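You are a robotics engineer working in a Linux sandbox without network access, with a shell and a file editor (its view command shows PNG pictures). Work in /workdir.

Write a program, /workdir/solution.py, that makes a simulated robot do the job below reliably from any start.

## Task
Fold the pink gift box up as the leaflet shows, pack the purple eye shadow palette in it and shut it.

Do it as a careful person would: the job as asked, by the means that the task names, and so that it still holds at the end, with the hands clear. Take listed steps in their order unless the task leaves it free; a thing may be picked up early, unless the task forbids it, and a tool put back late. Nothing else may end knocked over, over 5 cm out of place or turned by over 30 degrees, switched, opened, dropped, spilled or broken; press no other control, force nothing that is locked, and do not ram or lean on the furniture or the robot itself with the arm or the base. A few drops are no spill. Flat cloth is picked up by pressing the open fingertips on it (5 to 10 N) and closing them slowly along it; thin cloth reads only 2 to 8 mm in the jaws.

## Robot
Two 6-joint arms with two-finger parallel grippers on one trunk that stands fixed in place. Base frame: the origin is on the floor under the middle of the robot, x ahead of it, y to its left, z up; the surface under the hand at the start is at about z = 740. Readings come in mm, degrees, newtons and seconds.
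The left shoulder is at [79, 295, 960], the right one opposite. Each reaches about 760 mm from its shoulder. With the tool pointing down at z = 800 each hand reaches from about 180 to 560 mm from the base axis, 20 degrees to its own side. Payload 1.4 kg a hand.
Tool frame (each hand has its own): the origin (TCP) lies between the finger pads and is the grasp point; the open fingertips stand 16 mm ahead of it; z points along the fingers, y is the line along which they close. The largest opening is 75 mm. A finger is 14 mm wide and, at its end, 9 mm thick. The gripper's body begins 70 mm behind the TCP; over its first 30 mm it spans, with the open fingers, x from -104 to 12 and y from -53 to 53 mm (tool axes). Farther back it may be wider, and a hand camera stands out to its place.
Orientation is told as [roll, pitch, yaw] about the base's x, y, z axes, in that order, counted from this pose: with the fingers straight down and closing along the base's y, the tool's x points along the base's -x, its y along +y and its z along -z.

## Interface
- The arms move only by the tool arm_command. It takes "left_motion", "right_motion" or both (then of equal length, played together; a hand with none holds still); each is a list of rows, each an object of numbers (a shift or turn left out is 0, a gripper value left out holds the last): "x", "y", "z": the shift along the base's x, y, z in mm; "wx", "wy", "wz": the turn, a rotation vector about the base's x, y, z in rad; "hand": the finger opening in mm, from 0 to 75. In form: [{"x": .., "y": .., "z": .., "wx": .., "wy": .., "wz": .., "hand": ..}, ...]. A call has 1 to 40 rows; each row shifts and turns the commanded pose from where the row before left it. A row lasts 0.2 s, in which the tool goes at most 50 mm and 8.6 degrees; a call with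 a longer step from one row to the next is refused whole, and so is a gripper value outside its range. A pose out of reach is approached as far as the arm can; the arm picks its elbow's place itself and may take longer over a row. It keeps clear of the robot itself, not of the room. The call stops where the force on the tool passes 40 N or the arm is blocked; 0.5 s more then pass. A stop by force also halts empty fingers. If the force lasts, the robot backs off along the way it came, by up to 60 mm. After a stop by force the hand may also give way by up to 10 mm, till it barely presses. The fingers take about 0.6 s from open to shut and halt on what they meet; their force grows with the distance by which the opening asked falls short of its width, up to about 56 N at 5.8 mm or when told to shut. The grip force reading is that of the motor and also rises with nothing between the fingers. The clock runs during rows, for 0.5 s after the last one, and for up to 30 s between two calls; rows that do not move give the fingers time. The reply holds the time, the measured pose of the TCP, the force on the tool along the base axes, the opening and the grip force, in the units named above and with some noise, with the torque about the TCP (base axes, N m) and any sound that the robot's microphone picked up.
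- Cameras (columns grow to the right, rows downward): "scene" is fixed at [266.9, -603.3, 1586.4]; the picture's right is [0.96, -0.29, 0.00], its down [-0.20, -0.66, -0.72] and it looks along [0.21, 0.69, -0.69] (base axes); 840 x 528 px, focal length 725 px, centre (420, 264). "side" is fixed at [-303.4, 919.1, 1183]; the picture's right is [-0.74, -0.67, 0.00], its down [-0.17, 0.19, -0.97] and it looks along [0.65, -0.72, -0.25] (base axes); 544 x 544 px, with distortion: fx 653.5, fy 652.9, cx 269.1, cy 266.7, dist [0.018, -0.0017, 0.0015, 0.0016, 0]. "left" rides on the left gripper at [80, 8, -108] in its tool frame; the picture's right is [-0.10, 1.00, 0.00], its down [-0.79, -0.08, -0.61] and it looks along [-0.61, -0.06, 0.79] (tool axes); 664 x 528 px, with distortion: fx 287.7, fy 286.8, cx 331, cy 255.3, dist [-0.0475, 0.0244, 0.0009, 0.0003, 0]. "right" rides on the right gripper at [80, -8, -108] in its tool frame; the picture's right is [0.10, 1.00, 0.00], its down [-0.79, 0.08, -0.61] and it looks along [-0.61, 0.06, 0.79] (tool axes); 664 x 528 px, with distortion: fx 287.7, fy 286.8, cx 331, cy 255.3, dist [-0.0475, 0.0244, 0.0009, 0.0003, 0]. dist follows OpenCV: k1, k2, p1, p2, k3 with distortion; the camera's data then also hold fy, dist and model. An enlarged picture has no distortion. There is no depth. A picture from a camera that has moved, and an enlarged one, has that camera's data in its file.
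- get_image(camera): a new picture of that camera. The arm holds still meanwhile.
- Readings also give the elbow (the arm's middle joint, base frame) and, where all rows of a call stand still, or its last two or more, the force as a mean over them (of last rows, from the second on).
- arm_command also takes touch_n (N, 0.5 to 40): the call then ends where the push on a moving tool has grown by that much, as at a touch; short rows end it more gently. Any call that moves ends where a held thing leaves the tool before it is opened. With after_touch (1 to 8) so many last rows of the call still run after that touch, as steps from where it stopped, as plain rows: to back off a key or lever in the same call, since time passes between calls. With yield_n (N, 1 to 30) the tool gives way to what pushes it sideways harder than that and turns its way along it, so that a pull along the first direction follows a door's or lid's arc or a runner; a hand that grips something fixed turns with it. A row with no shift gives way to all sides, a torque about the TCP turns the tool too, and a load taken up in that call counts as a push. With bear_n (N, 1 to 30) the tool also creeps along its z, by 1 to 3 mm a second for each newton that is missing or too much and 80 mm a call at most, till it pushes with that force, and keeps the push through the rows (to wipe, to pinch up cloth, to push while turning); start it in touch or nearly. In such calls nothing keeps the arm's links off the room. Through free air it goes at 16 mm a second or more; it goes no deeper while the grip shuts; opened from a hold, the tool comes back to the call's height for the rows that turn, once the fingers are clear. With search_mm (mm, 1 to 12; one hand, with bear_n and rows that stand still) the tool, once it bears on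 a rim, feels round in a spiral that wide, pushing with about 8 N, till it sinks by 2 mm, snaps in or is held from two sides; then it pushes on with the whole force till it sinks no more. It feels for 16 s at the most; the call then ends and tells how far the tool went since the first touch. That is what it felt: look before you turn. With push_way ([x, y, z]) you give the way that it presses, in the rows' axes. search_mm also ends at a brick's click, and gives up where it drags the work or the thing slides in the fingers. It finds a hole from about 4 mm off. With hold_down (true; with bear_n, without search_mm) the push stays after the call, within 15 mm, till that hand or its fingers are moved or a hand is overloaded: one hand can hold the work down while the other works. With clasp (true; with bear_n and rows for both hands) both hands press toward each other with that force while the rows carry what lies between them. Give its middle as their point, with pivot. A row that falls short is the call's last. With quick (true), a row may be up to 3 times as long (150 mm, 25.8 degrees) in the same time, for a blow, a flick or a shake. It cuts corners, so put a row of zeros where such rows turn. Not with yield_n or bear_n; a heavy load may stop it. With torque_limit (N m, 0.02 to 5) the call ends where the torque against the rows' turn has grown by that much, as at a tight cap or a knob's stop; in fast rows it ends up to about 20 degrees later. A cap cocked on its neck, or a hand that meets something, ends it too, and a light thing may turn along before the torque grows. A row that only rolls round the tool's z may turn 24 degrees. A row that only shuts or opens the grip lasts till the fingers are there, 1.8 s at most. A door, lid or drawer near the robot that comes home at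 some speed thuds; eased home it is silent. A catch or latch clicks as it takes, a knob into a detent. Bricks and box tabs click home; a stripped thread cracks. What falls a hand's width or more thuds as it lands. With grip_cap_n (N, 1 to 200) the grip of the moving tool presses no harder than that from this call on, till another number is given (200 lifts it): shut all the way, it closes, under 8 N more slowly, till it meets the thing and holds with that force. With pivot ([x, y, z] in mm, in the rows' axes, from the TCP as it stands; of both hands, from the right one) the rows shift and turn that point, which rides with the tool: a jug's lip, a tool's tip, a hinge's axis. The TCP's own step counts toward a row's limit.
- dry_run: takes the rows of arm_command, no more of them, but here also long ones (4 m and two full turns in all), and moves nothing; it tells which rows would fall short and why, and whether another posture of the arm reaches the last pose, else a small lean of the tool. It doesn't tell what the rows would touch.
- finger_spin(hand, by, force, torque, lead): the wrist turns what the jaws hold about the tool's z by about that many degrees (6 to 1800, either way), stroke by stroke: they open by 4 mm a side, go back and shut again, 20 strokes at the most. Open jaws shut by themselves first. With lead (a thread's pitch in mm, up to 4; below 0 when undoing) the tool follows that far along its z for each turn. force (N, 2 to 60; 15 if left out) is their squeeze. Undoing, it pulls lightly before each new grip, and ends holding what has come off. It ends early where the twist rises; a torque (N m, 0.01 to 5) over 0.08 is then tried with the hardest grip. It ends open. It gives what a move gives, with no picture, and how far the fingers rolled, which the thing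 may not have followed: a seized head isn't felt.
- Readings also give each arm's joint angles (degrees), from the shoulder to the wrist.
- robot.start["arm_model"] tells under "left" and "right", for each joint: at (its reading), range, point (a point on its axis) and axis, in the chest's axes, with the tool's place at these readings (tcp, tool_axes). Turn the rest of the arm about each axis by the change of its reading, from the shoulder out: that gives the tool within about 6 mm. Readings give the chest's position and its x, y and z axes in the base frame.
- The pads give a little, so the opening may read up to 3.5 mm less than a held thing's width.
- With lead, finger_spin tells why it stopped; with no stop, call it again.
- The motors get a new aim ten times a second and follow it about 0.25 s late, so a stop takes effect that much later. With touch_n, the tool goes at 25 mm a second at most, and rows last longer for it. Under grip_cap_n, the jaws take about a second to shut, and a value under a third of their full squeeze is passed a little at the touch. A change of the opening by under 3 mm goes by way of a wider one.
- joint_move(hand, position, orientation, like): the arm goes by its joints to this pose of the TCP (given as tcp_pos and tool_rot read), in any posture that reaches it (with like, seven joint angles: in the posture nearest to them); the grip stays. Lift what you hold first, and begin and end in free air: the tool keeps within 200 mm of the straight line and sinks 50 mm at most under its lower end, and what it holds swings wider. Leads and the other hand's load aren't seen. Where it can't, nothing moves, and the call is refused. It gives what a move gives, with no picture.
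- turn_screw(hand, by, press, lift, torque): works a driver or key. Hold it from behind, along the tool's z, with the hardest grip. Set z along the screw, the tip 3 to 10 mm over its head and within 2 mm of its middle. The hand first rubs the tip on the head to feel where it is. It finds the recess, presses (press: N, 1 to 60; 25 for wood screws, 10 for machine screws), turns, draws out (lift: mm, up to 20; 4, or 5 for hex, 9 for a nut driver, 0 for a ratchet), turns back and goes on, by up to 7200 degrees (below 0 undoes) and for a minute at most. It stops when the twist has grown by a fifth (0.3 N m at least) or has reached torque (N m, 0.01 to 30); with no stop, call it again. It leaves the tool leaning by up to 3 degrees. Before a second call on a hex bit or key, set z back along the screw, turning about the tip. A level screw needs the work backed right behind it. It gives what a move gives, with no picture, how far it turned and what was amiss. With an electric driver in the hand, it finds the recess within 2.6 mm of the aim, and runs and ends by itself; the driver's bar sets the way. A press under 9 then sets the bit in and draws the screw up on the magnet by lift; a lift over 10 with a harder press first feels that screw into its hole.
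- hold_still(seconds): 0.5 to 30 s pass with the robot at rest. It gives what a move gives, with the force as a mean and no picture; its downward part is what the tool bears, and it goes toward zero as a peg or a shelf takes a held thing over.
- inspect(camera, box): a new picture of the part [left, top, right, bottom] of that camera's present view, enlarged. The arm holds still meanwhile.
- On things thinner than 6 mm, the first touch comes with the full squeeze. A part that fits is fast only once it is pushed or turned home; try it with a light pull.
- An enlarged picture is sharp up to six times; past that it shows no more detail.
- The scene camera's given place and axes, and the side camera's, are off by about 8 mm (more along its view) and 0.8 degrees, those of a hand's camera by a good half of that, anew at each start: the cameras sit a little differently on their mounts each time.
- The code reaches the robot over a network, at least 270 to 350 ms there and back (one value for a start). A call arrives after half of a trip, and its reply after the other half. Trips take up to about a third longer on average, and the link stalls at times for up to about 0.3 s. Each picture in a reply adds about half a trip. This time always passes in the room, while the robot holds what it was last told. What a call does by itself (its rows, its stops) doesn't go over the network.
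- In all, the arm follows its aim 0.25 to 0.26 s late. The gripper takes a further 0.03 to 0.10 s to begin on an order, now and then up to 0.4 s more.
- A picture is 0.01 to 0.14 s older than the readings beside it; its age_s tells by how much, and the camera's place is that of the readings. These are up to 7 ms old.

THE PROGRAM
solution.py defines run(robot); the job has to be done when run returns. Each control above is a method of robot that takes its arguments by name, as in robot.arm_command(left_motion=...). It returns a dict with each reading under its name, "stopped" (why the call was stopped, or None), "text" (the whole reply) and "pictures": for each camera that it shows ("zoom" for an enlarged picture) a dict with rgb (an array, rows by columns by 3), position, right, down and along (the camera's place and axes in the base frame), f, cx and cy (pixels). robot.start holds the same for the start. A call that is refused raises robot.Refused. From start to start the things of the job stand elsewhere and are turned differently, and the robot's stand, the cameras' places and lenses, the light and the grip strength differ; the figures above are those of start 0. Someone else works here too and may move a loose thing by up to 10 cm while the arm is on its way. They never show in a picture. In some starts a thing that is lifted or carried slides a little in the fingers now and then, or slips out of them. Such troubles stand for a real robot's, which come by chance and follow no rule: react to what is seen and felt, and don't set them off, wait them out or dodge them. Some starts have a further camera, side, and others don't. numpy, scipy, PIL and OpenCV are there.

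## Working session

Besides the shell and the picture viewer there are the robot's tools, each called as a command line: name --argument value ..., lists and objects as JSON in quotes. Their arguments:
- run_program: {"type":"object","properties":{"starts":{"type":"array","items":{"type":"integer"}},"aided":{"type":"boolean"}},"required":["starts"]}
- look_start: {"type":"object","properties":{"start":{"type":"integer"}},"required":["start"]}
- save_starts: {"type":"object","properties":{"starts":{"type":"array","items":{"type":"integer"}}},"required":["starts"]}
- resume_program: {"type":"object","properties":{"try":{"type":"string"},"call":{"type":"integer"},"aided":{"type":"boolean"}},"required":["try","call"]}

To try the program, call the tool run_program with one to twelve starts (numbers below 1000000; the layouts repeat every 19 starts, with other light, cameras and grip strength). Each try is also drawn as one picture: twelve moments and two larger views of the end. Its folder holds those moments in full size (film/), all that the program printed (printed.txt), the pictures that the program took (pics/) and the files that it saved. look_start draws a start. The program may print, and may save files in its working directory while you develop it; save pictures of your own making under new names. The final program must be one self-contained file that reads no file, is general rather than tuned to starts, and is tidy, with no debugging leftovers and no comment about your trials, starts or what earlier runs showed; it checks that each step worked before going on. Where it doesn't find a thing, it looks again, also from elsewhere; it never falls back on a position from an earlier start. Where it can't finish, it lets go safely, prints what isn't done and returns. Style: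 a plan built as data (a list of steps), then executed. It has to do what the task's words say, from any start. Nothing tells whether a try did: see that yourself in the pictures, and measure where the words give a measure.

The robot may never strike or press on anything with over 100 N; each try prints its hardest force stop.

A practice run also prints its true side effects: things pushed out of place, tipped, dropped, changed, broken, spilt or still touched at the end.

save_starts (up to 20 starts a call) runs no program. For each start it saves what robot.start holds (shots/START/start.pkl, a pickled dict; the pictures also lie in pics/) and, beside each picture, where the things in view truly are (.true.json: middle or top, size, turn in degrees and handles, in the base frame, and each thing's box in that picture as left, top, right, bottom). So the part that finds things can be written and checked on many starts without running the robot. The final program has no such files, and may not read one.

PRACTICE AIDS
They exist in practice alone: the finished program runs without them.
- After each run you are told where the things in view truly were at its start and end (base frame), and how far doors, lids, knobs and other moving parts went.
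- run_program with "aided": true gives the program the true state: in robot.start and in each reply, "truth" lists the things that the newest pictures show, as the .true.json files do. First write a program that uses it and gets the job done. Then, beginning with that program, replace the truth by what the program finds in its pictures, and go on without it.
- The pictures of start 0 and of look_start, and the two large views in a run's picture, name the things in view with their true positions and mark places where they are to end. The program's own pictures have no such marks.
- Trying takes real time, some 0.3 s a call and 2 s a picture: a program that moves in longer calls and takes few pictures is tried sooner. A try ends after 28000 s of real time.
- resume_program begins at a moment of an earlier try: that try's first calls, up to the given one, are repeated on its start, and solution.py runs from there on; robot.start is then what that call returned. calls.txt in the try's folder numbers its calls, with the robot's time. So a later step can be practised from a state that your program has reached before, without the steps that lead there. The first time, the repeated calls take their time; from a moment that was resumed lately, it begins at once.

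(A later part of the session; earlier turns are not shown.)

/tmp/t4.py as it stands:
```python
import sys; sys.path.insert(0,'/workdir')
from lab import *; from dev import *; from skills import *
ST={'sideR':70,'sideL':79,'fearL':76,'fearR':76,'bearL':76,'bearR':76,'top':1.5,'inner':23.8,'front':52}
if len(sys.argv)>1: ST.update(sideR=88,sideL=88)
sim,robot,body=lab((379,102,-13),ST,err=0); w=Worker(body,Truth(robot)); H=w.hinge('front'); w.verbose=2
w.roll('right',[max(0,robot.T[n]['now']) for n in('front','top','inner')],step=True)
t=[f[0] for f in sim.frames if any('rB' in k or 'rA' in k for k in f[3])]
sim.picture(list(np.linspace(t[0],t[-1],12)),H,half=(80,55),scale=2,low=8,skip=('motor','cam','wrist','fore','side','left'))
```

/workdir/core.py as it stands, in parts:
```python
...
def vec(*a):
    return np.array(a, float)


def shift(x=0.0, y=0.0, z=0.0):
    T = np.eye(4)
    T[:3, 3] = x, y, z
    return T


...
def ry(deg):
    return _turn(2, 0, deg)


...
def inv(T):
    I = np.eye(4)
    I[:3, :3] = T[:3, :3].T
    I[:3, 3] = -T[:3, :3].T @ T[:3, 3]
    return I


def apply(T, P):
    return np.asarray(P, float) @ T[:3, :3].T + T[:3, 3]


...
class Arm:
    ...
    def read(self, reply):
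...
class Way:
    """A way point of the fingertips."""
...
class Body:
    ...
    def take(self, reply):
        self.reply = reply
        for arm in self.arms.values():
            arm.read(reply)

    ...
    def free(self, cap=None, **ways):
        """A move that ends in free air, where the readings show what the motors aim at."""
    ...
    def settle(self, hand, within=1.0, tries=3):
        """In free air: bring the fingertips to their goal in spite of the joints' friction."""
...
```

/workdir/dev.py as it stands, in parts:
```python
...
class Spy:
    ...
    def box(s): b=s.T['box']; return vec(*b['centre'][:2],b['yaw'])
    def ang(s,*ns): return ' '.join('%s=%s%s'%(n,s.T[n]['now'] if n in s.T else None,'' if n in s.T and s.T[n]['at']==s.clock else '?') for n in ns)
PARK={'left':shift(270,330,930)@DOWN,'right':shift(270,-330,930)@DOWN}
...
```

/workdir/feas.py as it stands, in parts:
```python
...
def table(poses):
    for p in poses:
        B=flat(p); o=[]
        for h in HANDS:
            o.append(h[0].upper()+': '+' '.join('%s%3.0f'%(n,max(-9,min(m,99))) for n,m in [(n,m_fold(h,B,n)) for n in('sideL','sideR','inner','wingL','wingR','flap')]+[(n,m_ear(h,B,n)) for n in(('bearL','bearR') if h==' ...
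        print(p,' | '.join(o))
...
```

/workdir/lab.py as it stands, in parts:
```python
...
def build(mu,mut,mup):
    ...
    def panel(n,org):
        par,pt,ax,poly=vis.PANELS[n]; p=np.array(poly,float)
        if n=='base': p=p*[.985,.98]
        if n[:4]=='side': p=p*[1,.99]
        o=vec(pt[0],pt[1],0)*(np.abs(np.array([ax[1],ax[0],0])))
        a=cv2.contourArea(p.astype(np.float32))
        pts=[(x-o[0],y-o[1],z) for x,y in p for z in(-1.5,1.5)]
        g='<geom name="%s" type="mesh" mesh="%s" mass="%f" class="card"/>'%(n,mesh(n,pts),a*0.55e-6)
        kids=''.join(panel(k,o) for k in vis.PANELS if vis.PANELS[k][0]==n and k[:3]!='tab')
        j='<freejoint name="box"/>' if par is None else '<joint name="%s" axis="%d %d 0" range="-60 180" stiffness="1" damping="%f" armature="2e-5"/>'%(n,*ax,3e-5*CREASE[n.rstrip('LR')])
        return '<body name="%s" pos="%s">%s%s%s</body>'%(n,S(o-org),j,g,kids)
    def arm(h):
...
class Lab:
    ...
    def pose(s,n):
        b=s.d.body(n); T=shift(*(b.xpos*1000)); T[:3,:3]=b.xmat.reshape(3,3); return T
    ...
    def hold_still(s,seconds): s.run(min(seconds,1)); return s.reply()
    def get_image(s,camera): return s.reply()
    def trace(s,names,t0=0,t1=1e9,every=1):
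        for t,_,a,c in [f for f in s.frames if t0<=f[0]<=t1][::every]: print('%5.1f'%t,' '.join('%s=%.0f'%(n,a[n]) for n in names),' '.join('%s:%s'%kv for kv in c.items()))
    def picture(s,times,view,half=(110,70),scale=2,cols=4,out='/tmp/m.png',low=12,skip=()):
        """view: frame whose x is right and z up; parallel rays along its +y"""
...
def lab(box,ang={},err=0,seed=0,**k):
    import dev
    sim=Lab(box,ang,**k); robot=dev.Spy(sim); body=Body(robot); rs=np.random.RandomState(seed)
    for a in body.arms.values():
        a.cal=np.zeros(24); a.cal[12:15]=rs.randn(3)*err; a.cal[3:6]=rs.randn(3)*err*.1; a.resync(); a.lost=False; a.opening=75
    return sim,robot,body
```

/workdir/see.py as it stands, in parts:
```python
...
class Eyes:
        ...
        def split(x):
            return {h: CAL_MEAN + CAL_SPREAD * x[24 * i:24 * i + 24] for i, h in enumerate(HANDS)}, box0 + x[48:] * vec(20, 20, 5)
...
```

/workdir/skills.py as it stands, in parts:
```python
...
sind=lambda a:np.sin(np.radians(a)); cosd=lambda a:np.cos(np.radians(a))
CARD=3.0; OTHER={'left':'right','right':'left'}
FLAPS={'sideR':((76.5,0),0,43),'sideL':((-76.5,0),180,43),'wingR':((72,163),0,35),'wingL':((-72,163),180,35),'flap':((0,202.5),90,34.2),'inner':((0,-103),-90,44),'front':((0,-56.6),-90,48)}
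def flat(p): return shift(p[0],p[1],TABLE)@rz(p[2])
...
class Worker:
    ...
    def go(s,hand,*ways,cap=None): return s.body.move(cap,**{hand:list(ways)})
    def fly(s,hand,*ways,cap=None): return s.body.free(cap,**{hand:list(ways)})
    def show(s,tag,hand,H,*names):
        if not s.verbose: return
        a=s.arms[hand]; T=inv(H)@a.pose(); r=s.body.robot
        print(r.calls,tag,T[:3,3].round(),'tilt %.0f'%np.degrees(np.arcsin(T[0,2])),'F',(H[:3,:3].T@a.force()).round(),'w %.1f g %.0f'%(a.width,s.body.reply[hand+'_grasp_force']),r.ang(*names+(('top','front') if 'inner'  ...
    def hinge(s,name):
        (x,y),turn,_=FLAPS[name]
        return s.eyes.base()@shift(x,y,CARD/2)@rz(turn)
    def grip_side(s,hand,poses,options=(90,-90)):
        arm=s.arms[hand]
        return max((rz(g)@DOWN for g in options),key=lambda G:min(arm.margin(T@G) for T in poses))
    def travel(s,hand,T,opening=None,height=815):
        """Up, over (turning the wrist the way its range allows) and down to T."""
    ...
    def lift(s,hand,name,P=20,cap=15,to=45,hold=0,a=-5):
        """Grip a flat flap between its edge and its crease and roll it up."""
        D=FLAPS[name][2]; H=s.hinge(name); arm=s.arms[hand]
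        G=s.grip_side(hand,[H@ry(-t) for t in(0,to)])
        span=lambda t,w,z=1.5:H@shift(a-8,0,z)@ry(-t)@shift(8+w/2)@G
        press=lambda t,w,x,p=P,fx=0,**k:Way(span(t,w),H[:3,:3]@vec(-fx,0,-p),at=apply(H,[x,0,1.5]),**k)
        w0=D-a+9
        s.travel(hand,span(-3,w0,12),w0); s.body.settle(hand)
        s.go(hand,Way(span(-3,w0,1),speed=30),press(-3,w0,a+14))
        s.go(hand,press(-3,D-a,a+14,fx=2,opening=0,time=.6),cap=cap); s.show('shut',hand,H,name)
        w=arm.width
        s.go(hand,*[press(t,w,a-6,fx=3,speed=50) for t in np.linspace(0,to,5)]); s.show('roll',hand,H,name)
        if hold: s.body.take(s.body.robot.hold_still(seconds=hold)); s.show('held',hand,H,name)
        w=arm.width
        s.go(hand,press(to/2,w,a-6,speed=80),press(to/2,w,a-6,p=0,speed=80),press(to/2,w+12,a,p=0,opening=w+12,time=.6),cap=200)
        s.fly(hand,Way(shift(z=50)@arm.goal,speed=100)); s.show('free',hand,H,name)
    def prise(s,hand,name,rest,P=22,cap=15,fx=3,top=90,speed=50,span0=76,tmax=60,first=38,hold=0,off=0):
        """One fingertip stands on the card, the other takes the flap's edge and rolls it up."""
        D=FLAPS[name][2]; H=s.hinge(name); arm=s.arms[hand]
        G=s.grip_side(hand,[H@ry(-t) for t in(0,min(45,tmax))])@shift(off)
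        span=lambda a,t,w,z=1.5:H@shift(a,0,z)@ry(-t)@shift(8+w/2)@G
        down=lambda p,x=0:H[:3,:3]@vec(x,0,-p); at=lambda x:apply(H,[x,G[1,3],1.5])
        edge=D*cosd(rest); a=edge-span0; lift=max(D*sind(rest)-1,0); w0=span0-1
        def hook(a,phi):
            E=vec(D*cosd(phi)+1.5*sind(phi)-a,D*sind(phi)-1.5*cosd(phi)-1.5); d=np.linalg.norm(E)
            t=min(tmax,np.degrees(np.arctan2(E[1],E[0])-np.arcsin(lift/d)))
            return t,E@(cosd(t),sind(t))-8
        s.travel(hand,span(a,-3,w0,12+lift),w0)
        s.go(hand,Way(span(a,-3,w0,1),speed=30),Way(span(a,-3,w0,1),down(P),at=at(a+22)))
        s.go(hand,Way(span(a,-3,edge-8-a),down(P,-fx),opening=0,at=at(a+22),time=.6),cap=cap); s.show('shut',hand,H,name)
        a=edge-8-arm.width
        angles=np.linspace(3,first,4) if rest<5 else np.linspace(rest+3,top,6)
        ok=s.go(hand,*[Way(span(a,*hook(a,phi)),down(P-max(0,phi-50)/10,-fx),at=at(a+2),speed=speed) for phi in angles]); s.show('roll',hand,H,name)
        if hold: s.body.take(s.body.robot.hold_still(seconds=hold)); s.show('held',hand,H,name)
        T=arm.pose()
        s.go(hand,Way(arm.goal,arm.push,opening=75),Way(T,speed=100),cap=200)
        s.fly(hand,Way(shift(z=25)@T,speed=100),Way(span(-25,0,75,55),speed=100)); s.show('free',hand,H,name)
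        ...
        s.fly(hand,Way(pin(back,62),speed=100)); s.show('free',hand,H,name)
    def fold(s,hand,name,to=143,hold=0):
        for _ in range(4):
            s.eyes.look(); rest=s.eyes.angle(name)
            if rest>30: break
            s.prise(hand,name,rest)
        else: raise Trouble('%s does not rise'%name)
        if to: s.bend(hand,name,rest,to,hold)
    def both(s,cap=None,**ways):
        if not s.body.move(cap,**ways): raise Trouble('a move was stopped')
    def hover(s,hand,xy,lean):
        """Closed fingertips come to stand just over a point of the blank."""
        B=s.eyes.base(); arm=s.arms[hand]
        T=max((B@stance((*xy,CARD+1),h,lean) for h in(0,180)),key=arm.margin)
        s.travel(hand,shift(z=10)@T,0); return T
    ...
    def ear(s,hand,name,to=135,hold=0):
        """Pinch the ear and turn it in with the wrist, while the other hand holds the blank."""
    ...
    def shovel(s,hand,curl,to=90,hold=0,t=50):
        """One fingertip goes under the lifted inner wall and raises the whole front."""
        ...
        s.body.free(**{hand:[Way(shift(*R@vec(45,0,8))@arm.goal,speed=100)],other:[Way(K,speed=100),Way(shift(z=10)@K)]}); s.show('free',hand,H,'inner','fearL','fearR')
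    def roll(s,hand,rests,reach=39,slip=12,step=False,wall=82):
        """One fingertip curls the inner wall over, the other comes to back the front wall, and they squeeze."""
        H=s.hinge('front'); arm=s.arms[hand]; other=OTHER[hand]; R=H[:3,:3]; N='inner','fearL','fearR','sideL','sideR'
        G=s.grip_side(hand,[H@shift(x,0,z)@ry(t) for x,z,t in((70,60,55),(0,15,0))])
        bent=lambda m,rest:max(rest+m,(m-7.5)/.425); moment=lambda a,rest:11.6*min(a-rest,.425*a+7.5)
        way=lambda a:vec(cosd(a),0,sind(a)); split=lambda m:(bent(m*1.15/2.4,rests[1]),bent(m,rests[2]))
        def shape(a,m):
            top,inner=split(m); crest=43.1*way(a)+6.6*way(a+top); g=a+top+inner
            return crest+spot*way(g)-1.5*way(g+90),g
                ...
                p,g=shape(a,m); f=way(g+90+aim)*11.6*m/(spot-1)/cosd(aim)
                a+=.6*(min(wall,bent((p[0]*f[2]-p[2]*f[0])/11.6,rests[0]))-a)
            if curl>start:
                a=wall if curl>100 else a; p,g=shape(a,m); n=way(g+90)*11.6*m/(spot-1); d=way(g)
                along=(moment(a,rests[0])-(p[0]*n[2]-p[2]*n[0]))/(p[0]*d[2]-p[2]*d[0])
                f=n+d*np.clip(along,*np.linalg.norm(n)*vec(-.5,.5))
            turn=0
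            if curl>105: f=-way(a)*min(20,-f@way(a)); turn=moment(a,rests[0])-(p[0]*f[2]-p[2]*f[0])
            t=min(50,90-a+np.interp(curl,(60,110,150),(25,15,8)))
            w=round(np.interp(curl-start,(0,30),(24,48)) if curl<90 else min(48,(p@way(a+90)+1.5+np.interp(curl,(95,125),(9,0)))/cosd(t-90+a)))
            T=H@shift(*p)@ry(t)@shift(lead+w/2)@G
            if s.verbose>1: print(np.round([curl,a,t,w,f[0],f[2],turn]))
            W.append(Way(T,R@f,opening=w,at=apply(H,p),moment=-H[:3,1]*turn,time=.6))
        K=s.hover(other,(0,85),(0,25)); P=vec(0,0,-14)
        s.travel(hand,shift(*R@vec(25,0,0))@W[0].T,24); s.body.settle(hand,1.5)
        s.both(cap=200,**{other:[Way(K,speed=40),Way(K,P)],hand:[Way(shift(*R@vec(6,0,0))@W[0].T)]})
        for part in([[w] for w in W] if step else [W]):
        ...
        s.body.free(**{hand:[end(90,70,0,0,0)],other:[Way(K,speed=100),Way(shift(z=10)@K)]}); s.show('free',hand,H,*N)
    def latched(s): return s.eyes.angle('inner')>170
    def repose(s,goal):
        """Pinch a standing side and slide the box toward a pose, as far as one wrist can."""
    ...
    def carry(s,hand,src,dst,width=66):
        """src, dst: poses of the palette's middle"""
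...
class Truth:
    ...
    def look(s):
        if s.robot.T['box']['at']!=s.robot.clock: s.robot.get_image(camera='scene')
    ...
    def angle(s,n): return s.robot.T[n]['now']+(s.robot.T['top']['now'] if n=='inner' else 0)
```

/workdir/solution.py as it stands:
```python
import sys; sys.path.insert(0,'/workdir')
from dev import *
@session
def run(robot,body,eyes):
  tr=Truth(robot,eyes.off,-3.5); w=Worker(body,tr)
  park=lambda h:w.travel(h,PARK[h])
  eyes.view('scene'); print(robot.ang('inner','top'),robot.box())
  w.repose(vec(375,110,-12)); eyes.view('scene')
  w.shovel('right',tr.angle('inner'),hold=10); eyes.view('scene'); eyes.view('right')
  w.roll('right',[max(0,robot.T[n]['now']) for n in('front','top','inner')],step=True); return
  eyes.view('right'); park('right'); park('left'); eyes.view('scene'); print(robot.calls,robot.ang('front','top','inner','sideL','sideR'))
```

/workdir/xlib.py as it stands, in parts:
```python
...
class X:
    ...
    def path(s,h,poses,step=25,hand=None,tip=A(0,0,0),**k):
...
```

```bash
cd /workdir && ls runs/018_start7 runs/023_start7; for r in 018 019 020 021 022 023 024 025 026; do echo == $r; tail -n 14 runs/${r}_start7/printed.txt | cut -c1-150 | head -3; done; ls runs/*/solution.py 2>/dev/null | tail -3; head -30 runs/023_start7/printed.txt | cut -c1-150; cat /tmp/t1.py /tmp/t2.py; cat feas.py
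```

```text
runs/018_start7:
calls.txt
film
film.png
pics
printed.txt
solution.py
states.pkl

runs/023_start7:
calls.txt
film
film.png
pics
printed.txt
solution.py
states.pkl
== 018
48 free [20.  1. 49.] tilt 0 F [ 0. -0.  1.] w 74.9 g 0 sideL=65.1 [372. 188. -96.]
51 pinch [-1.  1. 19.] tilt -8 F [ 0. -0. -2.] w 2.1 g 50 sideL=82.5 [372. 186. -96.]
52 bent [-16.   0.  12.] tilt 52 F [ 1. -1. -5.] w 2.2 g 51 sideL=141.5 [372. 185. -96.]
== 019
77 down [ 34. -30.   6.] tilt 4 F [  2.   1. -16.] w 75.0 g 2 fearL=-1.4 [380. 186. -92.]
78 bent [35.  5. 14.] tilt 10 F [ -1.  -1. -25.] w 18.0 g 40 fearL=4.4 sideL=38.8 [425. 317.  14.]
80 free [35.  8. 66.] tilt 4 F [-0.  0.  1.] w 72.2 g 0 fearL=1.3 sideL=42.4 [436. 318.  14.]
== 020
-x [-1.  0. -0.] ['h4:6(-5)', 'h16:7(-6)', 'h25:8(0)', 'h11:8(-4)', 'h33:11(0)', 'h39:14(0)'] sideL=81.7 sideR=72.9 [374. 179. -97.]
+x [ 1. -0. -0.] ['h5:6(-4)', 'h15:30(-28)', 'h25:31(-29)', 'no'] sideL=85.1 sideR=72.5 [369. 120. -96.]
y [-0. -1. -0.] ['h5:6(-4)', 'h15:7(-5)', 'h24:8(-4)', 'h10:9(-7)', 'h21:18(-6)', 'h22:18(0)'] sideL=85.0 sideR=72.5 [370. 121. -98.]
== 021
-x 1 ['h7:6(-2)', 'h11:6(-3)', 'h13:7(-2)', 'h14:7(0)', 'h21:24(0)', 'h30:25(0)', 'h36:26(0)', 'h41:27(0)'] sideL=81.6 [373. 179. -97.]
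-x -1 ['h9:8(3)', 'h13:9(6)', 'h15:11(7)', 'h16:11(5)', 'h23:22(0)', 'h32:25(0)', 'h38:28(3)', 'h38:50(21)'] sideL=75.9 [381. 217. -99.]
-x+y 1 ['h11:11(-5)', 'h20:11(-1)', 'h29:20(0)', 'h41:31(0)'] sideL=77.1 [380. 212. -98.]
== 022
-x 1 ['h8:6(-2)', 'h11:30(-27)', 'h13:31(-25)', 'h14:31(-24)', 'h20:31(-7)', 'h25:31(-4)', 'h30:50(-21)', 'h35:50(-21)'] sideL=85.2 [360.  62. -97.]
-x -1 ['h7:8(3)', 'h9:17(14)', 'h10:33(27)', 'h9:32(26)', 'h22:39(15)', 'h26:39(13)', 'h30:52(24)', 'h34:55(26)'] sideL=62.9 [ 376.  152. -100.]
-x+y 1 ['h9:8(-4)', 'h18:28(-20)', 'h27:28(-9)', 'h35:46(-25)'] sideL=82.6 [ 365.  106. -102.]
== 023
96 pinch [-73.  92.  21.] tilt 7 F [-1.  1.  1.] w 1.4 g 51 bearL=8.2 sideL=82.5 [362. 100. -25.]
97 bent [-47.  27.  24.] tilt 7 F [ 0. -0. -0.] w 1.4 g 51 bearL=130.2 sideL=83.2 [362. 100. -25.]
99 free [-45.  66.  67.] tilt 7 F [-0.  0.  2.] w 25.6 g 0 bearL=76.6 sideL=83.0 [362. 100. -25.]
== 024
margins [14, 14, 14] 180
TROUBLE no way for the right arm
== 025
hold ft [0.5, -0.8, 13.6] [  0.8  -0.6 -13.1]
margins [14, 49, 42] 0
   NOTE 118 ['stopped in row 7 (left hand): the force on the tool passed its limit at 40 N (the readings are from after the stop); the commanded pose 
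== 026
118 pinch [-80. -95.  18.] tilt 3 F [-0. -1.  2.] w 1.7 g 50 fearL=0.7 sideL=86.9 [331.  37.  16.]
119 bent [-50. -23.  21.] tilt 2 F [ 0. -0. -0.] w 1.7 g 51 fearL=132.8 sideL=88.8 [331.  36.  16.]
122 free [-39. -59.  62.] tilt 3 F [ 0. -0.  1.] w 25.7 g 0 fearL=78.9 sideL=85.6 [331.  36.  16.]
runs/027_start7/solution.py
runs/028_start7/solution.py
runs/029_start7/solution.py
grip 53.3
92 posed [ 65. -80.  64.] tilt 3 F [-1. -1.  3.] w 39.8 g 0 sideL=80.7 sideR=72.9 [363.  99. -26.]
margins [39, 52, 51] 0
96 pinch [-73.  92.  21.] tilt 7 F [-1.  1.  1.] w 1.4 g 51 bearL=8.2 sideL=82.5 [362. 100. -25.]
97 bent [-47.  27.  24.] tilt 7 F [ 0. -0. -0.] w 1.4 g 51 bearL=130.2 sideL=83.2 [362. 100. -25.]
99 free [-45.  66.  67.] tilt 7 F [-0.  0.  2.] w 25.6 g 0 bearL=76.6 sideL=83.0 [362. 100. -25.]
margins [25, 25, 25] 180
101 pinch [77. 95. 20.] tilt -11 F [-0. -0. -1.] w 1.9 g 50 bearR=8.2 sideR=79.0 [362. 100. -25.]
102 bent [50. 26. 26.] tilt -11 F [-0.  0. -1.] w 1.9 g 51 bearR=129.7 sideR=79.4 [362. 100. -25.]
104 free [51. 66. 70.] tilt -11 F [-0.  0.  0.] w 25.6 g 0 bearR=75.9 sideR=73.2 [362. 100. -25.]
111 posed [ -53. -119.   67.] tilt 6 F [-0. -1.  1.] w 39.5 g 0 sideL=82.8 sideR=73.0 [341.  36.  14.]
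margins [13, 53, 46] 0
118 pinch [-72. -93.  20.] tilt 7 F [-0. -1.  2.] w 2.1 g 51 fearL=9.1 sideL=83.2 [339.  35.  13.]
119 bent [-46. -25.  23.] tilt 6 F [-0. -0. -0.] w 2.1 g 51 fearL=130.6 sideL=84.0 [339.  35.  13.]
121 free [-43. -64.  68.] tilt 6 F [ 0. -0.  0.] w 26.0 g 0 fearL=75.4 sideL=84.1 [339.  35.  13.]
margins [3, 2, 3] 180
TROUBLE no way for the right arm
import sys; sys.path.insert(0,'/workdir')
from lab import *; from dev import *; from skills import *
sim,robot,body=lab((341,36,14),{'sideR':73,'sideL':82},err=1.5); w=Worker(body,Truth(robot))
for n in ('fearL','fearR'): w.ear('right',n)
import sys; sys.path.insert(0,'/workdir')
from lab import *; from dev import *; from skills import *
ST={'sideR':82,'sideL':82,'fearL':76,'fearR':76,'bearL':76,'bearR':76}
for a,cap in((-5,15),(-2,15),(1,15),(-2,20)):
    sim,robot,body=lab((360,100,-25),ST); w=Worker(body,Truth(robot)); w.verbose=0
    w.lift('left','inner',a=a,cap=cap,to=48); print(a,cap,sim.peak[6:9].round(),robot.ang('inner','top'),robot.box())
import sys; sys.path.insert(0,'/workdir')
from lab import *; from dev import *; from skills import *
sim,robot,body=lab((370,100,-28)); w=Worker(body,Truth(robot)); arms=body.arms
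def Hn(B,name):
    (x,y),turn,_=FLAPS[name]; return B@shift(x,y,1.5)@rz(turn)
def m_fold(h,B,name,to=143):
    H=Hn(B,name); D=FLAPS[name][2]; a=arms[h]; P=np.r_[0,0,-22,0,0,0]; Z=np.zeros(6)
    f=lambda G:min([a.margin(T@G,p) for T,p in((H@shift(D-30,0,1)@ry(3),P),(H@shift(D-30,0,70),Z),(H@shift(D-76,0,1)@ry(-45)@shift(30),P))])
    b=lambda G:min([a.margin(H@ry(90-p)@shift(z=r)@G) for p,r in((65,62),(to,18))])
    return min(max(f(rz(g)@DOWN) for g in(90,-90)),max(b(rz(g)@DOWN) for g in(90,-90)) if to else 99)
def m_ear(h,B,name):
    pose=w.ear_poses(B,name,85); return max(min(arms[h].margin(pose(p,g,z)) for p,z in((8,65),(8,19),(60,19),(130,19))) for g in(0,180))
def m_v(h,B):
    H=B@shift(0,-56.6,1.5)@rz(-90)
    return max(min(arms[h].margin(H@ry(t)@shift(-14,0,r)@rz(g)@DOWN,np.r_[0,0,-p,0,0,0]) for t,r,p in((48,75,0),(45,25,8),(0,15,20),(0,70,0))) for g in(90,-90))
def table(poses):
    for p in poses:
        B=flat(p); o=[]
        for h in HANDS:
            o.append(h[0].upper()+': '+' '.join('%s%3.0f'%(n,max(-9,min(m,99))) for n,m in [(n,m_fold(h,B,n)) for n in('sideL','sideR','inner','wingL','wingR','flap')]+[(n,m_ear(h,B,n)) for n in(('bearL','bearR') if h=='left' else('fearL','fearR'))]+[('V',m_v(h,B))] if m>-5))
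        print(p,' | '.join(o))
if __name__=='__main__':
    table([(x,y,a) for a in(-30,-15,0,15,30,45) for x,y in((340,30),(340,90),(390,30),(390,100))])
```

```bash
cd /workdir && cat runs/023_start7/solution.py | tail -12; python3 - <<'E'
s=open('skills.py').read()
new='''    def crush(s,hand,name,rest,to=160,hold=10):
        """Closed fingertips stand on the flap's edge and press it nearly flat, so that it springs back upright."""
        D=FLAPS[name][2]; H=s.hinge(name); arm=s.arms[hand]; R=H[:3,:3]
        edge=lambda a:H@shift(D*cosd(a)+1.5*np.clip((a-90)/10,-1,1)*sind(a),0,D*sind(a)+1.5*abs(cosd(a)))
        G=s.grip_side(hand,[edge(rest)@shift(z=20),edge(to)],(0,90,180,-90))
        def press(a,rest,**k):
            x,z=D*cosd(a),D*sind(a); M=FLAPS[name][3]*.077*min(a-rest,.425*a+7.5)
            down=np.interp(a,(90,120),(8,max(8,M/(-x+z*.15)))) if a>90 else 8
            return Way(edge(a)@G,R@vec(np.clip((-x*down-M)/z,-.3*down,.3*down),0,-down),**k)
        s.travel(hand,shift(z=12)@edge(rest)@G,0); s.body.settle(hand)
        s.go(hand,Way(edge(rest)@G,speed=30),*[press(a,rest,time=.4) for a in np.linspace(rest,to,9)]); s.show('flat',hand,H,name)
        if hold: s.body.take(s.body.robot.hold_still(seconds=hold)); s.show('held',hand,H,name)
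        rest=.58*to
        s.go(hand,*[press(a,rest,time=.4) for a in np.linspace(to,rest,5)[1:]],Way(edge(rest)@G))
        s.fly(hand,Way(shift(z=25)@edge(rest)@G)); s.show('free',hand,H,name)
'''
s=s.replace("    def fold(",new+"    def fold(")
s=s.replace("FLAPS={'sideR':((76.5,0),0,43),'sideL':((-76.5,0),180,43),'wingR':((72,163),0,35),'wingL':((-72,163),180,35),'flap':((0,202.5),90,34.2),'inner':((0,-103),-90,44),'front':((0,-56.6),-90,48)}",
"FLAPS={'sideR':((76.5,0),0,43,106),'sideL':((-76.5,0),180,43,106),'wingR':((72,163),0,35,90),'wingL':((-72,163),180,35,90),'flap':((0,202.5),90,34.2,134),'inner':((0,-103),-90,44,148),'front':((0,-56.6),-90,48,153)}")
s=s.replace("(x,y),turn,_=FLAPS[name]","(x,y),turn,*_=FLAPS[name]")
open('skills.py','w').write(s)
E
sed -i 's/(x,y),turn,_=FLAPS/(x,y),turn,*_=FLAPS/' feas.py
cat > /tmp/t5.py <<'E'
import sys; sys.path.insert(0,'/workdir')
from lab import *; from dev import *; from skills import *
for seed in range(3):
  sim,robot,body=lab((350,90,45),{'sideR':73,'sideL':60,'wingL':70},err=2,seed=seed); w=Worker(body,Truth(robot))
  for n in ('sideR','sideL','wingL'): w.crush('left',n,robot.T[n]['now'],hold=0)
E
python3 /tmp/t5.py; python3 -c "
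from feas import *
table([(370,105,-14),(365,100,-15),(360,100,-12),(355,105,-18),(350,90,20),(345,60,20)])"
```

```text
def run(robot,body,eyes):
  tr=Truth(robot,eyes.off,-3.5); w=Worker(body,tr)
  park=lambda h:w.travel(h,PARK[h])
  park('left'); robot.get_image(camera='scene'); p=robot.T['pal']
  w.carry('right',flat(vec(*p['centre'][:2],p['yaw'])+eyes.off)@shift(z=9-3.5),flat((505,-78,115))@shift(z=9-3.5)); park('right')
  w.repose(vec(360,100,-25)); tr.look()
  w.hold('right',(0,-125),(0,-20),P=15)
  for n in ('bearL','bearR'): tr.look(); w.ear('left',n,hold=10)
  w.unhold('right'); park('right'); tr.look(); w.repose(vec(340,40,15)); park('left'); park('right'); tr.look()
  w.hold('left',(30,150),(0,20),P=15)
  for n in ('fearL','fearR'): tr.look(); w.ear('right',n,hold=10)
  w.unhold('left'); park('left'); park('right'); robot.get_image(camera='scene'); print(robot.calls,robot.ang('sideL','sideR','fearL','fearR','bearL','bearR'))
5 flat [-34.   0.  33.] tilt 1 F [ -4.  -3. -26.] w 0.0 g 0 sideR=135.4 [350.  90.  45.]
7 free [ 0.  0. 68.] tilt 0 F [-0.  0.  1.] w 0.0 g 0 sideR=73.0 [350.  90.  45.]
12 flat [-42.  -7.   4.] tilt -1 F [-2.  0. -9.] w 0.0 g 1 sideL=58.0 [352. 150.  70.]
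14 free [-1.  0. 68.] tilt -0 F [-0.  0.  1.] w 0.0 g 0 sideL=59.9 [367. 186.  68.]
16 flat [-37.  -1.  14.] tilt -1 F [ -2.  -0. -19.] w 0.0 g 0 wingL=162.6 [368. 186.  68.]
18 free [-1. -0. 60.] tilt 0 F [-0.  0.  2.] w 0.0 g 0 wingL=86.0 [368. 186.  68.]
5 flat [-35.   1.  30.] tilt 1 F [ -4.  -2. -25.] w 0.0 g 0 sideR=135.2 [350.  90.  45.]
7 free [ 0.  0. 68.] tilt 0 F [-0.  0.  1.] w 0.0 g 0 sideR=73.0 [350.  90.  45.]
12 flat [-45.  -6.  -0.] tilt -1 F [-1. -0. -7.] w 0.0 g 0 sideL=58.0 [357. 155.  69.]
14 free [-1.  0. 68.] tilt -0 F [-0.  0.  1.] w 0.0 g 0 sideL=59.9 [374. 190.  67.]
16 flat [-42.   2.   5.] tilt -3 F [-0. -0. -3.] w 0.0 g 0 wingL=70.0 [374. 190.  67.]
18 free [-2.  0. 60.] tilt -0 F [0. 0. 2.] w 0.0 g 0 wingL=70.0 [374. 190.  67.]
5 flat [-26.   3.  27.] tilt 4 F [ -5.  -2. -22.] w 0.0 g 0 sideR=81.9 [348.  88.  45.]
7 free [-1. -0. 68.] tilt 0 F [0. 0. 1.] w 0.0 g 0 sideR=73.0 [352.  92.  47.]
12 flat [-46.  -6.  -3.] tilt -1 F [-1. -0. -6.] w 0.0 g 0 sideL=58.0 [356. 154.  71.]
14 free [ 0.  0. 68.] tilt 0 F [-0.  0.  1.] w 0.0 g 0 sideL=59.9 [372. 188.  68.]
16 flat [-43.   1.   5.] tilt -3 F [-0. -0. -3.] w 0.0 g 0 wingL=70.0 [372. 188.  68.]
18 free [-1.  0. 60.] tilt -0 F [0. 0. 2.] w 0.0 g 0 wingL=70.0 [372. 188.  68.]
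(370, 105, -14) L: flap 23 bearL 38 bearR 24 | R: fearR  8 V 20
(365, 100, -15) L: flap 23 bearL 38 bearR 24 | R: fearR 12 V 22
(360, 100, -12) L: flap 27 bearL 35 bearR 26 | R: fearR 11 V 22
(355, 105, -18) L: inner  4 flap 21 bearL 37 bearR 26 | R: fearR 16 V 24
(350, 90, 20) L: sideL  1 wingL 15 wingR 14 flap 17 bearR 35 | R: fearL 14 V 16
(345, 60, 20) L: sideL -0 wingL 16 wingR 15 flap 13 bearR 34 | R: fearL 17 V 23
```

```bash
cd /workdir && cat > /tmp/t5.py <<'E'
import sys; sys.path.insert(0,'/workdir')
from lab import *; from dev import *; from skills import *
sim,robot,body=lab((350,90,45),{'sideR':73,'sideL':60,'wingL':70},err=2,seed=0); w=Worker(body,Truth(robot)); H=w.hinge('sideR')
w.crush('left','sideR',73,hold=0)
t=[f[0] for f in sim.frames if any('lB' in k or 'lA' in k for k in f[3])]
sim.trace(['sideR'],t[0],t[0]+6,2)
sim.picture(list(np.linspace(t[0],t[0]+5.5,8)),H,half=(80,45),scale=2,low=8,skip=('motor','cam','wrist','fore','ear','right'))
E
python3 /tmp/t5.py
```

```text
5 flat [-34.   0.  33.] tilt 1 F [ -4.  -3. -26.] w 0.0 g 0 sideR=135.4 [350.  90.  45.]
7 free [ 0.  0. 68.] tilt 0 F [-0.  0.  1.] w 0.0 g 0 sideR=73.0 [350.  90.  45.]
  5.2 sideR=72 front-table:0.6 back-table:0.8 lA0-sideR:1.8 lB0-sideR:1.2
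  5.6 sideR=72 front-table:1.3 back-table:1.8 lA0-sideR:3.8 lB0-sideR:3.2
  6.0 sideR=73 front-table:1.8 back-table:2.4 lA0-sideR:5.1 lB0-sideR:4.5
  6.4 sideR=84 front-table:2.0 back-table:2.3 lA0-sideR:5.3 lB0-sideR:4.6
  6.8 sideR=91 front-table:2.3 back-table:2.5 lA0-sideR:5.8 lB0-sideR:5.2
  7.2 sideR=99 front-table:3.1 back-table:3.3 lA0-sideR:7.7 lB0-sideR:7.1
  7.6 sideR=112 front-table:3.5 back-table:3.5 lA0-sideR:8.3 lB0-sideR:8.0
  8.0 sideR=125 front-table:3.5 back-table:3.2 lA0-sideR:8.4 lB0-sideR:7.3
  8.4 sideR=133 front-table:4.4 back-table:3.5 base-fearR:11.4 base-bearR:12.3 fearR-front:3.9 back-bearR:4.3 lA0-sideR:9.9 lB0-sideR:8.5
  8.8 sideR=135 front-table:5.9 back-table:4.4 base-fearR:38.7 base-bearR:41.9 fearR-front:5.1 back-bearR:5.4 lA0-sideR:12.3 lB0-sideR:11.6
  9.4 sideR=135 front-table:6.5 back-table:4.8 base-fearR:50.4 base-bearR:54.4 fearR-front:4.6 back-bearR:4.6 lA0-sideR:13.4 lB0-sideR:12.8
  9.8 sideR=132 front-table:4.0 back-table:3.1 base-fearR:5.0 base-bearR:5.4 fearR-front:1.0 back-bearR:1.0 lA0-sideR:9.3 lB0-sideR:7.1
 10.2 sideR=114 front-table:3.3 back-table:2.8 lA0-sideR:8.3 lB0-sideR:5.5
 10.6 sideR=86 front-table:2.1 back-table:2.1 lA0-sideR:6.0 lB0-sideR:3.2
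 11.0 sideR=68 front-table:2.0 back-table:2.5 lA0-sideR:4.9 lB0-sideR:2.9
```

View /tmp/m.png

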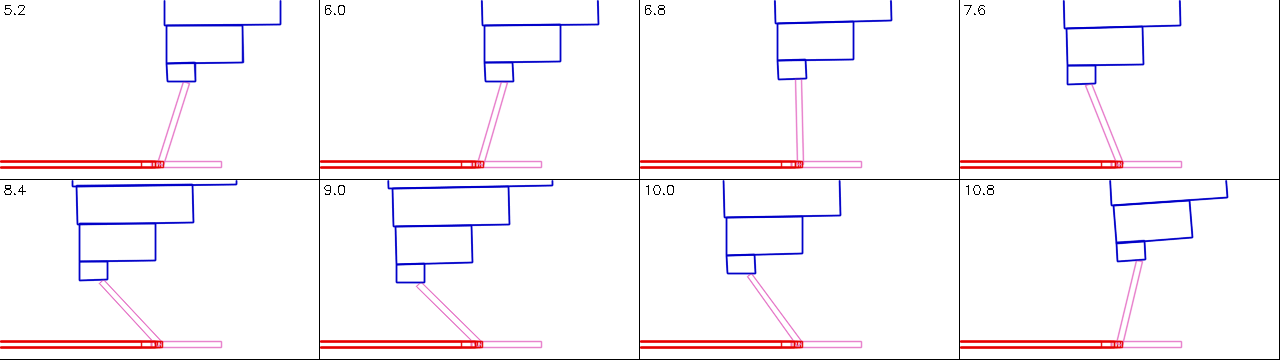

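```bash
cd /workdir && python3 - <<'E'
s=open('lab.py').read()
s=s.replace("        g='<geom name=","        if n[1:4]=='ear': pts=[(x,y,z*.15 if abs(x)<80 else z) for x,y,z in pts]+[(x*1.12,y,z) for x,y,z in pts if abs(x)<80]\n        g='<geom name=")
open('lab.py','w').write(s)
s=open('skills.py').read()
s=s.replace("edge=lambda a:H@shift(D*cosd(a)+1.5*np.clip((a-90)/10,-1,1)*sind(a),0,D*sind(a)+1.5*abs(cosd(a)))","edge=lambda a:H@shift(D*cosd(a)+1.5,0,D*sind(a)+1.5*abs(cosd(a)))")
s=s.replace("edge(to)],(0,90,180,-90))","edge(to)])")
s=s.replace("down=np.interp(a,(90,120),(8,max(8,M/(-x+z*.15)))) if a>90 else 8","down=np.interp(a,(80,120),(5,max(8,M/(-x+z*.15)))) if a>90 else np.interp(a,(70,90),(3,7))")
s=s.replace("np.clip((-x*down-M)/z,-.3*down,.3*down)","np.clip((-x*down-M)/z,-.4*down,.3*down)")
open('skills.py','w').write(s)
E
cat > /tmp/t5.py <<'E'
import sys; sys.path.insert(0,'/workdir')
from lab import *; from dev import *; from skills import *
for n,rest in(('sideR',72),('sideL',78),('wingL',70),('wingR',80)):
  o=[]
  for dx in(-6,-4,-2,0,2,4,6):
    sim,robot,body=lab((350,90,45),{n:rest}); w=Worker(body,Truth(robot)); w.verbose=0; H=w.hinge(n); w.hinge=lambda n:H@shift(dx)
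    w.crush('left',n,rest,hold=0); o.append('%+d:%.0f/%.0f'%(dx,sim.peak[sim.names.index(n)],np.linalg.norm(robot.box()-(350,90,45))))
  print(n,*o)
E
python3 /tmp/t5.py
```

```text
sideR -6:138/1 -4:152/1 -2:152/0 +0:152/0 +2:152/0 +4:152/0 +6:152/1
sideL -6:149/1 -4:152/0 -2:152/0 +0:152/0 +2:152/0 +4:152/0 +6:149/60
wingL -6:135/0 -4:158/0 -2:158/0 +0:158/0 +2:158/0 +4:158/1 +6:158/2
wingR -6:152/0 -4:159/0 -2:159/0 +0:159/0 +2:159/0 +4:159/0 +6:159/0
```

```bash
cd /workdir && cat > /tmp/t2.py <<'E'
import sys; sys.path.insert(0,'/workdir')
from lab import *; from dev import *; from skills import *
ST={'sideR':88,'sideL':88,'fearL':76,'fearR':76,'bearL':76,'bearR':76}
for h,a,cap,to in(('right',-2,13,38),('right',-2,16,38),('right',1,16,38),('right',-5,16,38),('right',-2,20,38)):
    sim,robot,body=lab((365,105,-14),ST); w=Worker(body,Truth(robot)); w.verbose=0
    try: w.lift(h,'inner',a=a,cap=cap,to=to); print(h,a,cap,sim.peak[6:9].round(),robot.ang('inner','top'),robot.box(),sim.worst)
    except Trouble as e: print(e)
E
python3 /tmp/t2.py; grep -A8 "inner" runs/026_start7/printed.txt | cut -c1-160 | head -12
```

```text
the right arm cannot reach [336. -10. 759.]
the right arm cannot reach [336. -10. 759.]
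the right arm cannot reach [336. -12. 758.]
the right arm cannot reach [337.  -9. 760.]
the right arm cannot reach [336. -10. 759.]
145 shut [25.  0.  1.] tilt -3 F [ -1.   1. -20.] w 42.5 g 13 inner=0.3 top=0.3 front=-0.1 [360.  90. -26.]
146 roll [12. -1. 21.] tilt 43 F [ -5.   2. -14.] w 27.1 g 12 inner=39.7 top=6.8 front=-0.2 [374.  95. -31.]
147 held [13. -2. 21.] tilt 43 F [ -5.   2. -14.] w 26.8 g 13 inner=41.7 top=4.8 front=-0.2 [375.  95. -31.]
   NOTE 148 ['stopped in row 2 (left hand): the held thing left the tool; the commanded pose is now the measured one']
149 free [-1. -1. 56.] tilt 38 F [-0. -0.  1.] w 0.3 g 39 inner=16.0 top=-0.9 front=0.1 [377. 101. -30.]
150 inner=16.0? top=-0.9? fearL=78.5 fearR=76.9?
```

```bash
cd /workdir && sed -i "s/'right'/'left'/g" /tmp/t2.py && python3 - <<'E'
s=open('skills.py').read()
old=s[s.index("        w=arm.width\n        s.go(hand,press(to/2"):s.index("    def prise(")]
new='''        w=arm.width; T=arm.pose()
        s.go(hand,Way(arm.goal,arm.push,opening=w+25),Way(T,speed=100),cap=200)
        s.fly(hand,Way(shift(*H[:3,:3]@vec(10,0,40))@T,speed=100)); s.show('free',hand,H,name)
'''
s=s.replace(old,new); open('skills.py','w').write(s)
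E
python3 /tmp/t2.py
```

```text
   NOTE 8 ['left lag 97']
left -2 13 [ 0.  9. 35.] inner=12.4 top=-0.0 [365.5 112.7 -13. ] {}
   NOTE 8 ['left lag 96']
left -2 16 [ 0.  7. 34.] inner=11.8 top=-0.0 [367.1 110.8 -13.3] {}
   NOTE 8 ['left lag 96']
left 1 16 [ 0.  5. 33.] inner=11.5 top=-0.0 [367.3 111.2 -13.2] {}
left -5 16 [ 0.  8. 30.] inner=9.8 top=-0.0 [365.7 114.4 -12.7] {}
left -2 20 [ 0.  6. 33.] inner=11.2 top=-0.0 [367.5 111.  -13.4] {}
```

```bash
cd /workdir && echo "018_start7 73" > resume.txt && cat > solution.py <<'E'
import sys; sys.path.insert(0,'/workdir')
from dev import *
@session
def run(robot,body,eyes):
  tr=Truth(robot,eyes.off,-3.5); w=Worker(body,tr)
  park=lambda h:w.travel(h,PARK[h]); see=lambda:robot.get_image(camera='scene')
  see()
  for n in('sideL','sideR'): w.crush('left',n,tr.angle(n))
  park('left'); see(); p=robot.T['pal']
  w.carry('right',flat(vec(*p['centre'][:2],p['yaw'])+eyes.off)@shift(z=9-3.5),flat((505,-78,115))@shift(z=9-3.5)); park('right')
  w.verbose=0
  for _ in range(3):
    tr.look()
    done=w.repose(vec(340,40,15)); park('left'); park('right')
    if done: break
  see(); print(robot.calls,robot.box(),robot.ang('sideL','sideR'))
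  for n in ('fearL','fearR'): tr.look(); w.ear('right',n,hold=8)
  park('left'); park('right'); see(); w.repose(vec(365,100,-14)); park('left'); park('right'); see(); print(robot.calls,robot.box(),robot.ang('sideL','sideR','fearL','fearR'))
  for n in ('bearL','bearR'): tr.look(); w.ear('left',n,hold=8)
  park('right'); see(); w.verbose=1
  w.lift('left','inner',a=-2,cap=15,to=38); park('left'); see()
  w.shovel('right',tr.angle('inner'),hold=8); see(); print('SHOVELLED',robot.calls)
  w.roll('right',[max(0,robot.T[n]['now']) for n in('front','top','inner')],step=True)
E
python3 - <<'E'
s=open('/workdir/skills.py').read()
s=s.replace("t=min(50,90-a+np.interp(curl,(60,110,150),(25,15,8)))","t=min(50,90-a+np.interp(curl,(45,90,150),(22,8,10)))")
open('/workdir/skills.py','w').write(s)
E
python3 /tmp/t4.py 1 | grep -v '^\['| sed 's/fear//g;s/side/s/g'
```

```text
4 curl [55. -1. 61.] tilt -50 F [-1.  0. -1.] w 24.0 g 0 inner=23.8 L=82.7 R=82.7 sL=85.9 sR=85.9 top=1.5 front=51.2 [379. 102. -13.]
5 curl [30. -0. 68.] tilt -48 F [-2.  0. -2.] w 32.0 g 0 inner=31.5 L=84.6 R=84.6 sL=85.2 sR=85.2 top=5.1 front=64.4 [379. 102. -13.]
6 curl [14. -0. 66.] tilt -36 F [-3. -0. -4.] w 40.0 g 0 inner=38.9 L=86.2 R=86.2 sL=85.2 sR=85.2 top=8.5 front=75.6 [379. 102. -13.]
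7 curl [ 5. -0. 61.] tilt -27 F [-2. -0. -7.] w 48.0 g 0 inner=46.6 L=87.2 R=87.2 sL=85.6 sR=85.6 top=11.8 front=82.0 [379. 102. -13.]
8 curl [ 0. -0. 54.] tilt -23 F [ -0.  -0. -11.] w 48.2 g 2 inner=57.5 L=87.2 R=87.2 sL=85.7 sR=85.7 top=15.3 front=81.6 [379. 102. -13.]
9 curl [-0. -0. 52.] tilt -20 F [  0.  -0. -14.] w 48.2 g 2 inner=61.9 L=87.2 R=87.2 sL=85.8 sR=85.8 top=17.2 front=81.6 [379. 102. -13.]
10 curl [-2. -0. 48.] tilt -17 F [  1.  -0. -15.] w 48.2 g 2 inner=69.1 L=87.2 R=87.2 sL=85.9 sR=85.9 top=20.3 front=81.7 [379. 102. -13.]
11 curl [-4. -0. 43.] tilt -16 F [  2.  -0. -16.] w 44.2 g 2 inner=76.7 L=87.2 R=87.2 sL=86.0 sR=86.0 top=23.6 front=81.3 [379. 102. -13.]
12 curl [-14.  -0.  39.] tilt -18 F [ -1.   0. -16.] w 40.1 g 1 inner=75.3 L=89.9 R=89.9 sL=86.8 sR=86.8 top=23.8 front=90.1 [379. 102. -13.]
13 curl [-15.  -0.  40.] tilt -18 F [ -2.   0. -19.] w 35.7 g 7 inner=76.9 L=89.5 R=89.5 sL=86.9 sR=86.9 top=23.2 front=89.8 [379. 102. -13.]
14 curl [-13.  -0.  38.] tilt -18 F [ -4.   0. -22.] w 32.3 g 12 inner=83.4 L=89.2 R=89.2 sL=87.0 sR=87.0 top=23.1 front=88.8 [379. 102. -13.]
15 curl [-10.  -0.  36.] tilt -18 F [ -5.   0. -25.] w 28.5 g 15 inner=91.8 L=88.4 R=88.4 sL=87.0 sR=87.0 top=24.7 front=85.8 [379. 102. -13.]
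16 curl [-6. -0. 34.] tilt -18 F [ -5.   0. -25.] w 24.8 g 17 inner=100.8 L=87.5 R=87.5 sL=87.8 sR=87.8 top=27.4 front=81.4 [379. 102. -13.]
17 shut [-5. -0. 30.] tilt -5 F [  0.   0. -15.] w 12.4 g 55 inner=131.2 L=89.8 R=89.8 sL=89.2 sR=89.2 top=29.4 front=90.6 [379. 102. -13.]
18 press [-5. -0. 29.] tilt -0 F [  1.  -0. -20.] w 10.2 g 56 inner=128.2 L=90.0 R=90.0 sL=89.9 sR=89.9 top=42.2 front=90.8 [379. 102. -13.]
21 open [-9. -0. 35.] tilt -1 F [ 0.  0. -3.] w 23.4 g 14 inner=104.5 L=88.7 R=88.7 sL=89.4 sR=89.4 top=30.9 front=86.2 [379. 102. -13.]
22 free [-14.   0.  73.] tilt -2 F [1. 0. 0.] w 23.6 g 16 inner=97.5 L=87.3 R=87.3 sL=89.2 sR=89.2 top=28.0 front=77.1 [379. 100. -13.]
```

```bash
cd /workdir && python3 - <<'E'
s=open('skills.py').read()
i=s.index("    def roll("); j=s.index("    def latched(")
new='''    def roll(s,hand,rests,reach=39,step=False,wall=83,last=128,lean=8,over=-8,gain=1.12,down=18):
        """One fingertip curls the inner wall over, the other comes to back the front wall, and they squeeze."""
        H=s.hinge('front'); arm=s.arms[hand]; other=OTHER[hand]; R=H[:3,:3]; N='inner','fearL','fearR','sideL','sideR'
        G=s.grip_side(hand,[H@shift(x,0,z)@ry(t) for x,z,t in((70,60,55),(0,15,0))])
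        bent=lambda m,rest:max(rest+m,(m-7.5)/.425); cross=lambda p,f:p[0]*f[2]-p[2]*f[0]
        way=lambda a:vec(cosd(a),0,sind(a)); split=lambda m:(bent(m*1.15/2.4,rests[1]),bent(m,rests[2]))
        W=[]; start=sum(rests[1:])
        for curl in np.linspace(start,last,11):
            m=next(m for m in np.arange(0,90,.25) if sum(split(m))>=curl); lead=np.interp(curl,(48,62),(8,0)); spot=reach-8+lead
            a=min(wall,rests[0]+1.2*(curl-start)); top=split(m)[0]; g=a+curl
            p=43.1*way(a)+6.6*way(a+top)+spot*way(g)-1.5*way(g+90); n=way(g+90)*11.6*gain*m/spot
            f=n+way(g)*np.clip((11.6*(a-rests[0])-cross(p,n))/cross(p,way(g)),*np.linalg.norm(n)*vec(-.5,.5))
            t=min(50,90-a+np.interp(curl,(45,90),(22,lean)))
            w=round(min(np.interp(curl-start,(0,30),(24,48)),99 if curl<90 else (p@way(a+90)+1.5+np.interp(curl,(95,last),(12,4)))/cosd(t-90+a)))
            if s.verbose>1: print(np.round([curl,a,t,w,f[0],f[2]]))
            W.append(Way(H@shift(*p)@ry(t)@shift(lead+w/2)@G,R@f,opening=w,at=apply(H,p),time=.6))
        K=s.hover(other,(0,85),(0,25)); P=vec(0,0,-14)
        s.travel(hand,shift(*R@vec(25,0,0))@W[0].T,24); s.body.settle(hand,1.5)
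        s.both(cap=200,**{other:[Way(K,speed=40),Way(K,P)],hand:[Way(shift(*R@vec(6,0,0))@W[0].T)]})
        end=lambda t,x,h,p,M,**k:Way(H@shift(x,0,h)@ry(t)@G,(0,0,-p),moment=-H[:3,1]*M,**k)
        W+=[end(over/2+4,-9,22,down,300,opening=20,time=.8),end(over,-5,18,down,400,opening=11,time=.8),end(0,-3,16,14,450,opening=0,time=.8)]
        for part in([[w] for w in W] if step else [W]):
            s.both(**{hand:part}); s.show('curl',hand,H,*N)
        s.peak=s.eyes.angle('inner'),s.eyes.angle('top'),(inv(H)@arm.pose())[2,3]
        if step: s.body.robot.get_image(camera=hand); s.body.robot.get_image(camera=other); s.body.take(s.body.robot.hold_still(seconds=8)); s.show('held',hand,H,*N)
        if not s.latched(): return
        s.go(hand,end(0,-3,20,6,400,time=.6),end(0,-3,24,0,0,opening=22,time=1)); s.show('open',hand,H,*N)
        s.body.free(**{hand:[end(0,-3,70,0,0)],other:[Way(K,speed=100),Way(shift(z=10)@K)]}); s.show('free',hand,H,*N)
'''
open('skills.py','w').write(s[:i]+new+s[j:])
E
cat > /tmp/t6.py <<'E'
import sys; sys.path.insert(0,'/workdir')
from lab import *; from dev import *; from skills import *
from multiprocessing import Pool
import io,contextlib
def one(k):
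    ST={'sideR':88,'sideL':88,'fearL':76,'fearR':76,'bearL':76,'bearR':76,'top':1.5,'inner':23.8,'front':52}
    k=dict(k); dx,dz=k.pop('d',(0,0))
    sim,robot,body=lab((370,102,-13),ST,mu=.65); w=Worker(body,Truth(robot)); H=w.hinge('front'); w.verbose=0; w.hinge=lambda n:H@shift(dx,0,dz); w.latched=lambda:False
    o=io.StringIO()
    with contextlib.redirect_stdout(o): w.roll('right',[max(0,robot.T[n]['now']) for n in('front','top','inner')],**k)
    return np.round(w.peak),o.getvalue().strip()
K=eval(sys.argv[1])
with Pool(2) as p:
    for k,r in zip(K,p.map(one,K)): print(k,*r)
E
python3 /tmp/t6.py "[{},dict(over=0),dict(over=-15),dict(lean=15),dict(lean=0),dict(last=135),dict(gain=1.25),dict(down=22),dict(reach=42),dict(d=(3,0)),dict(d=(-3,0)),dict(d=(0,3)),dict(d=(0,-3))]"
```

```text
multiprocessing.pool.RemoteTraceback: 
"""
Traceback (most recent call last):
  File "/tmp/t6.py", line 10, in one
    with contextlib.redirect_stdout(o): w.roll('right',[max(0,robot.T[n]['now']) for n in('front','top','inner')],**k)
                                        ~~~~~~^^^^^^^^^^^^^^^^^^^^^^^^^^^^^^^^^^^^^^^^^^^^^^^^^^^^^^^^^^^^^^^^^^^^^^^^
  File "/workdir/skills.py", line 179, in roll
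    s.both(**{hand:part}); s.show('curl',hand,H,*N)
    ~~~~~~^^^^^^^^^^^^^^^
  File "/workdir/skills.py", line 115, in both
    if not s.body.move(cap,**ways): raise Trouble('a move was stopped')
           ~~~~~~~~~~~^^^^^^^^^^^^
  File "/workdir/core.py", line 245, in move
    plans = {h: self._rows(self.arms[h], t + t[-1:] * (n - len(t))) for h, t in tracks.items()}
                ~~~~~~~~~~^^^^^^^^^^^^^^^^^^^^^^^^^^^^^^^^^^^^^^^^^
  File "/workdir/core.py", line 229, in _rows
    raise Trouble("the %s arm cannot reach %s" % (arm.hand, T[:3, 3].round()))
core.Trouble: the right arm cannot reach [358.  52. 760.]
"""

The above exception was the direct cause of the following exception:

Traceback (most recent call last):
  File "/tmp/t6.py", line 14, in <module>
    for k,r in zip(K,p.map(one,K)): print(k,*r)
                     ~~~~~^^^^^^^
core.Trouble: the right arm cannot reach [358.  52. 760.]
```

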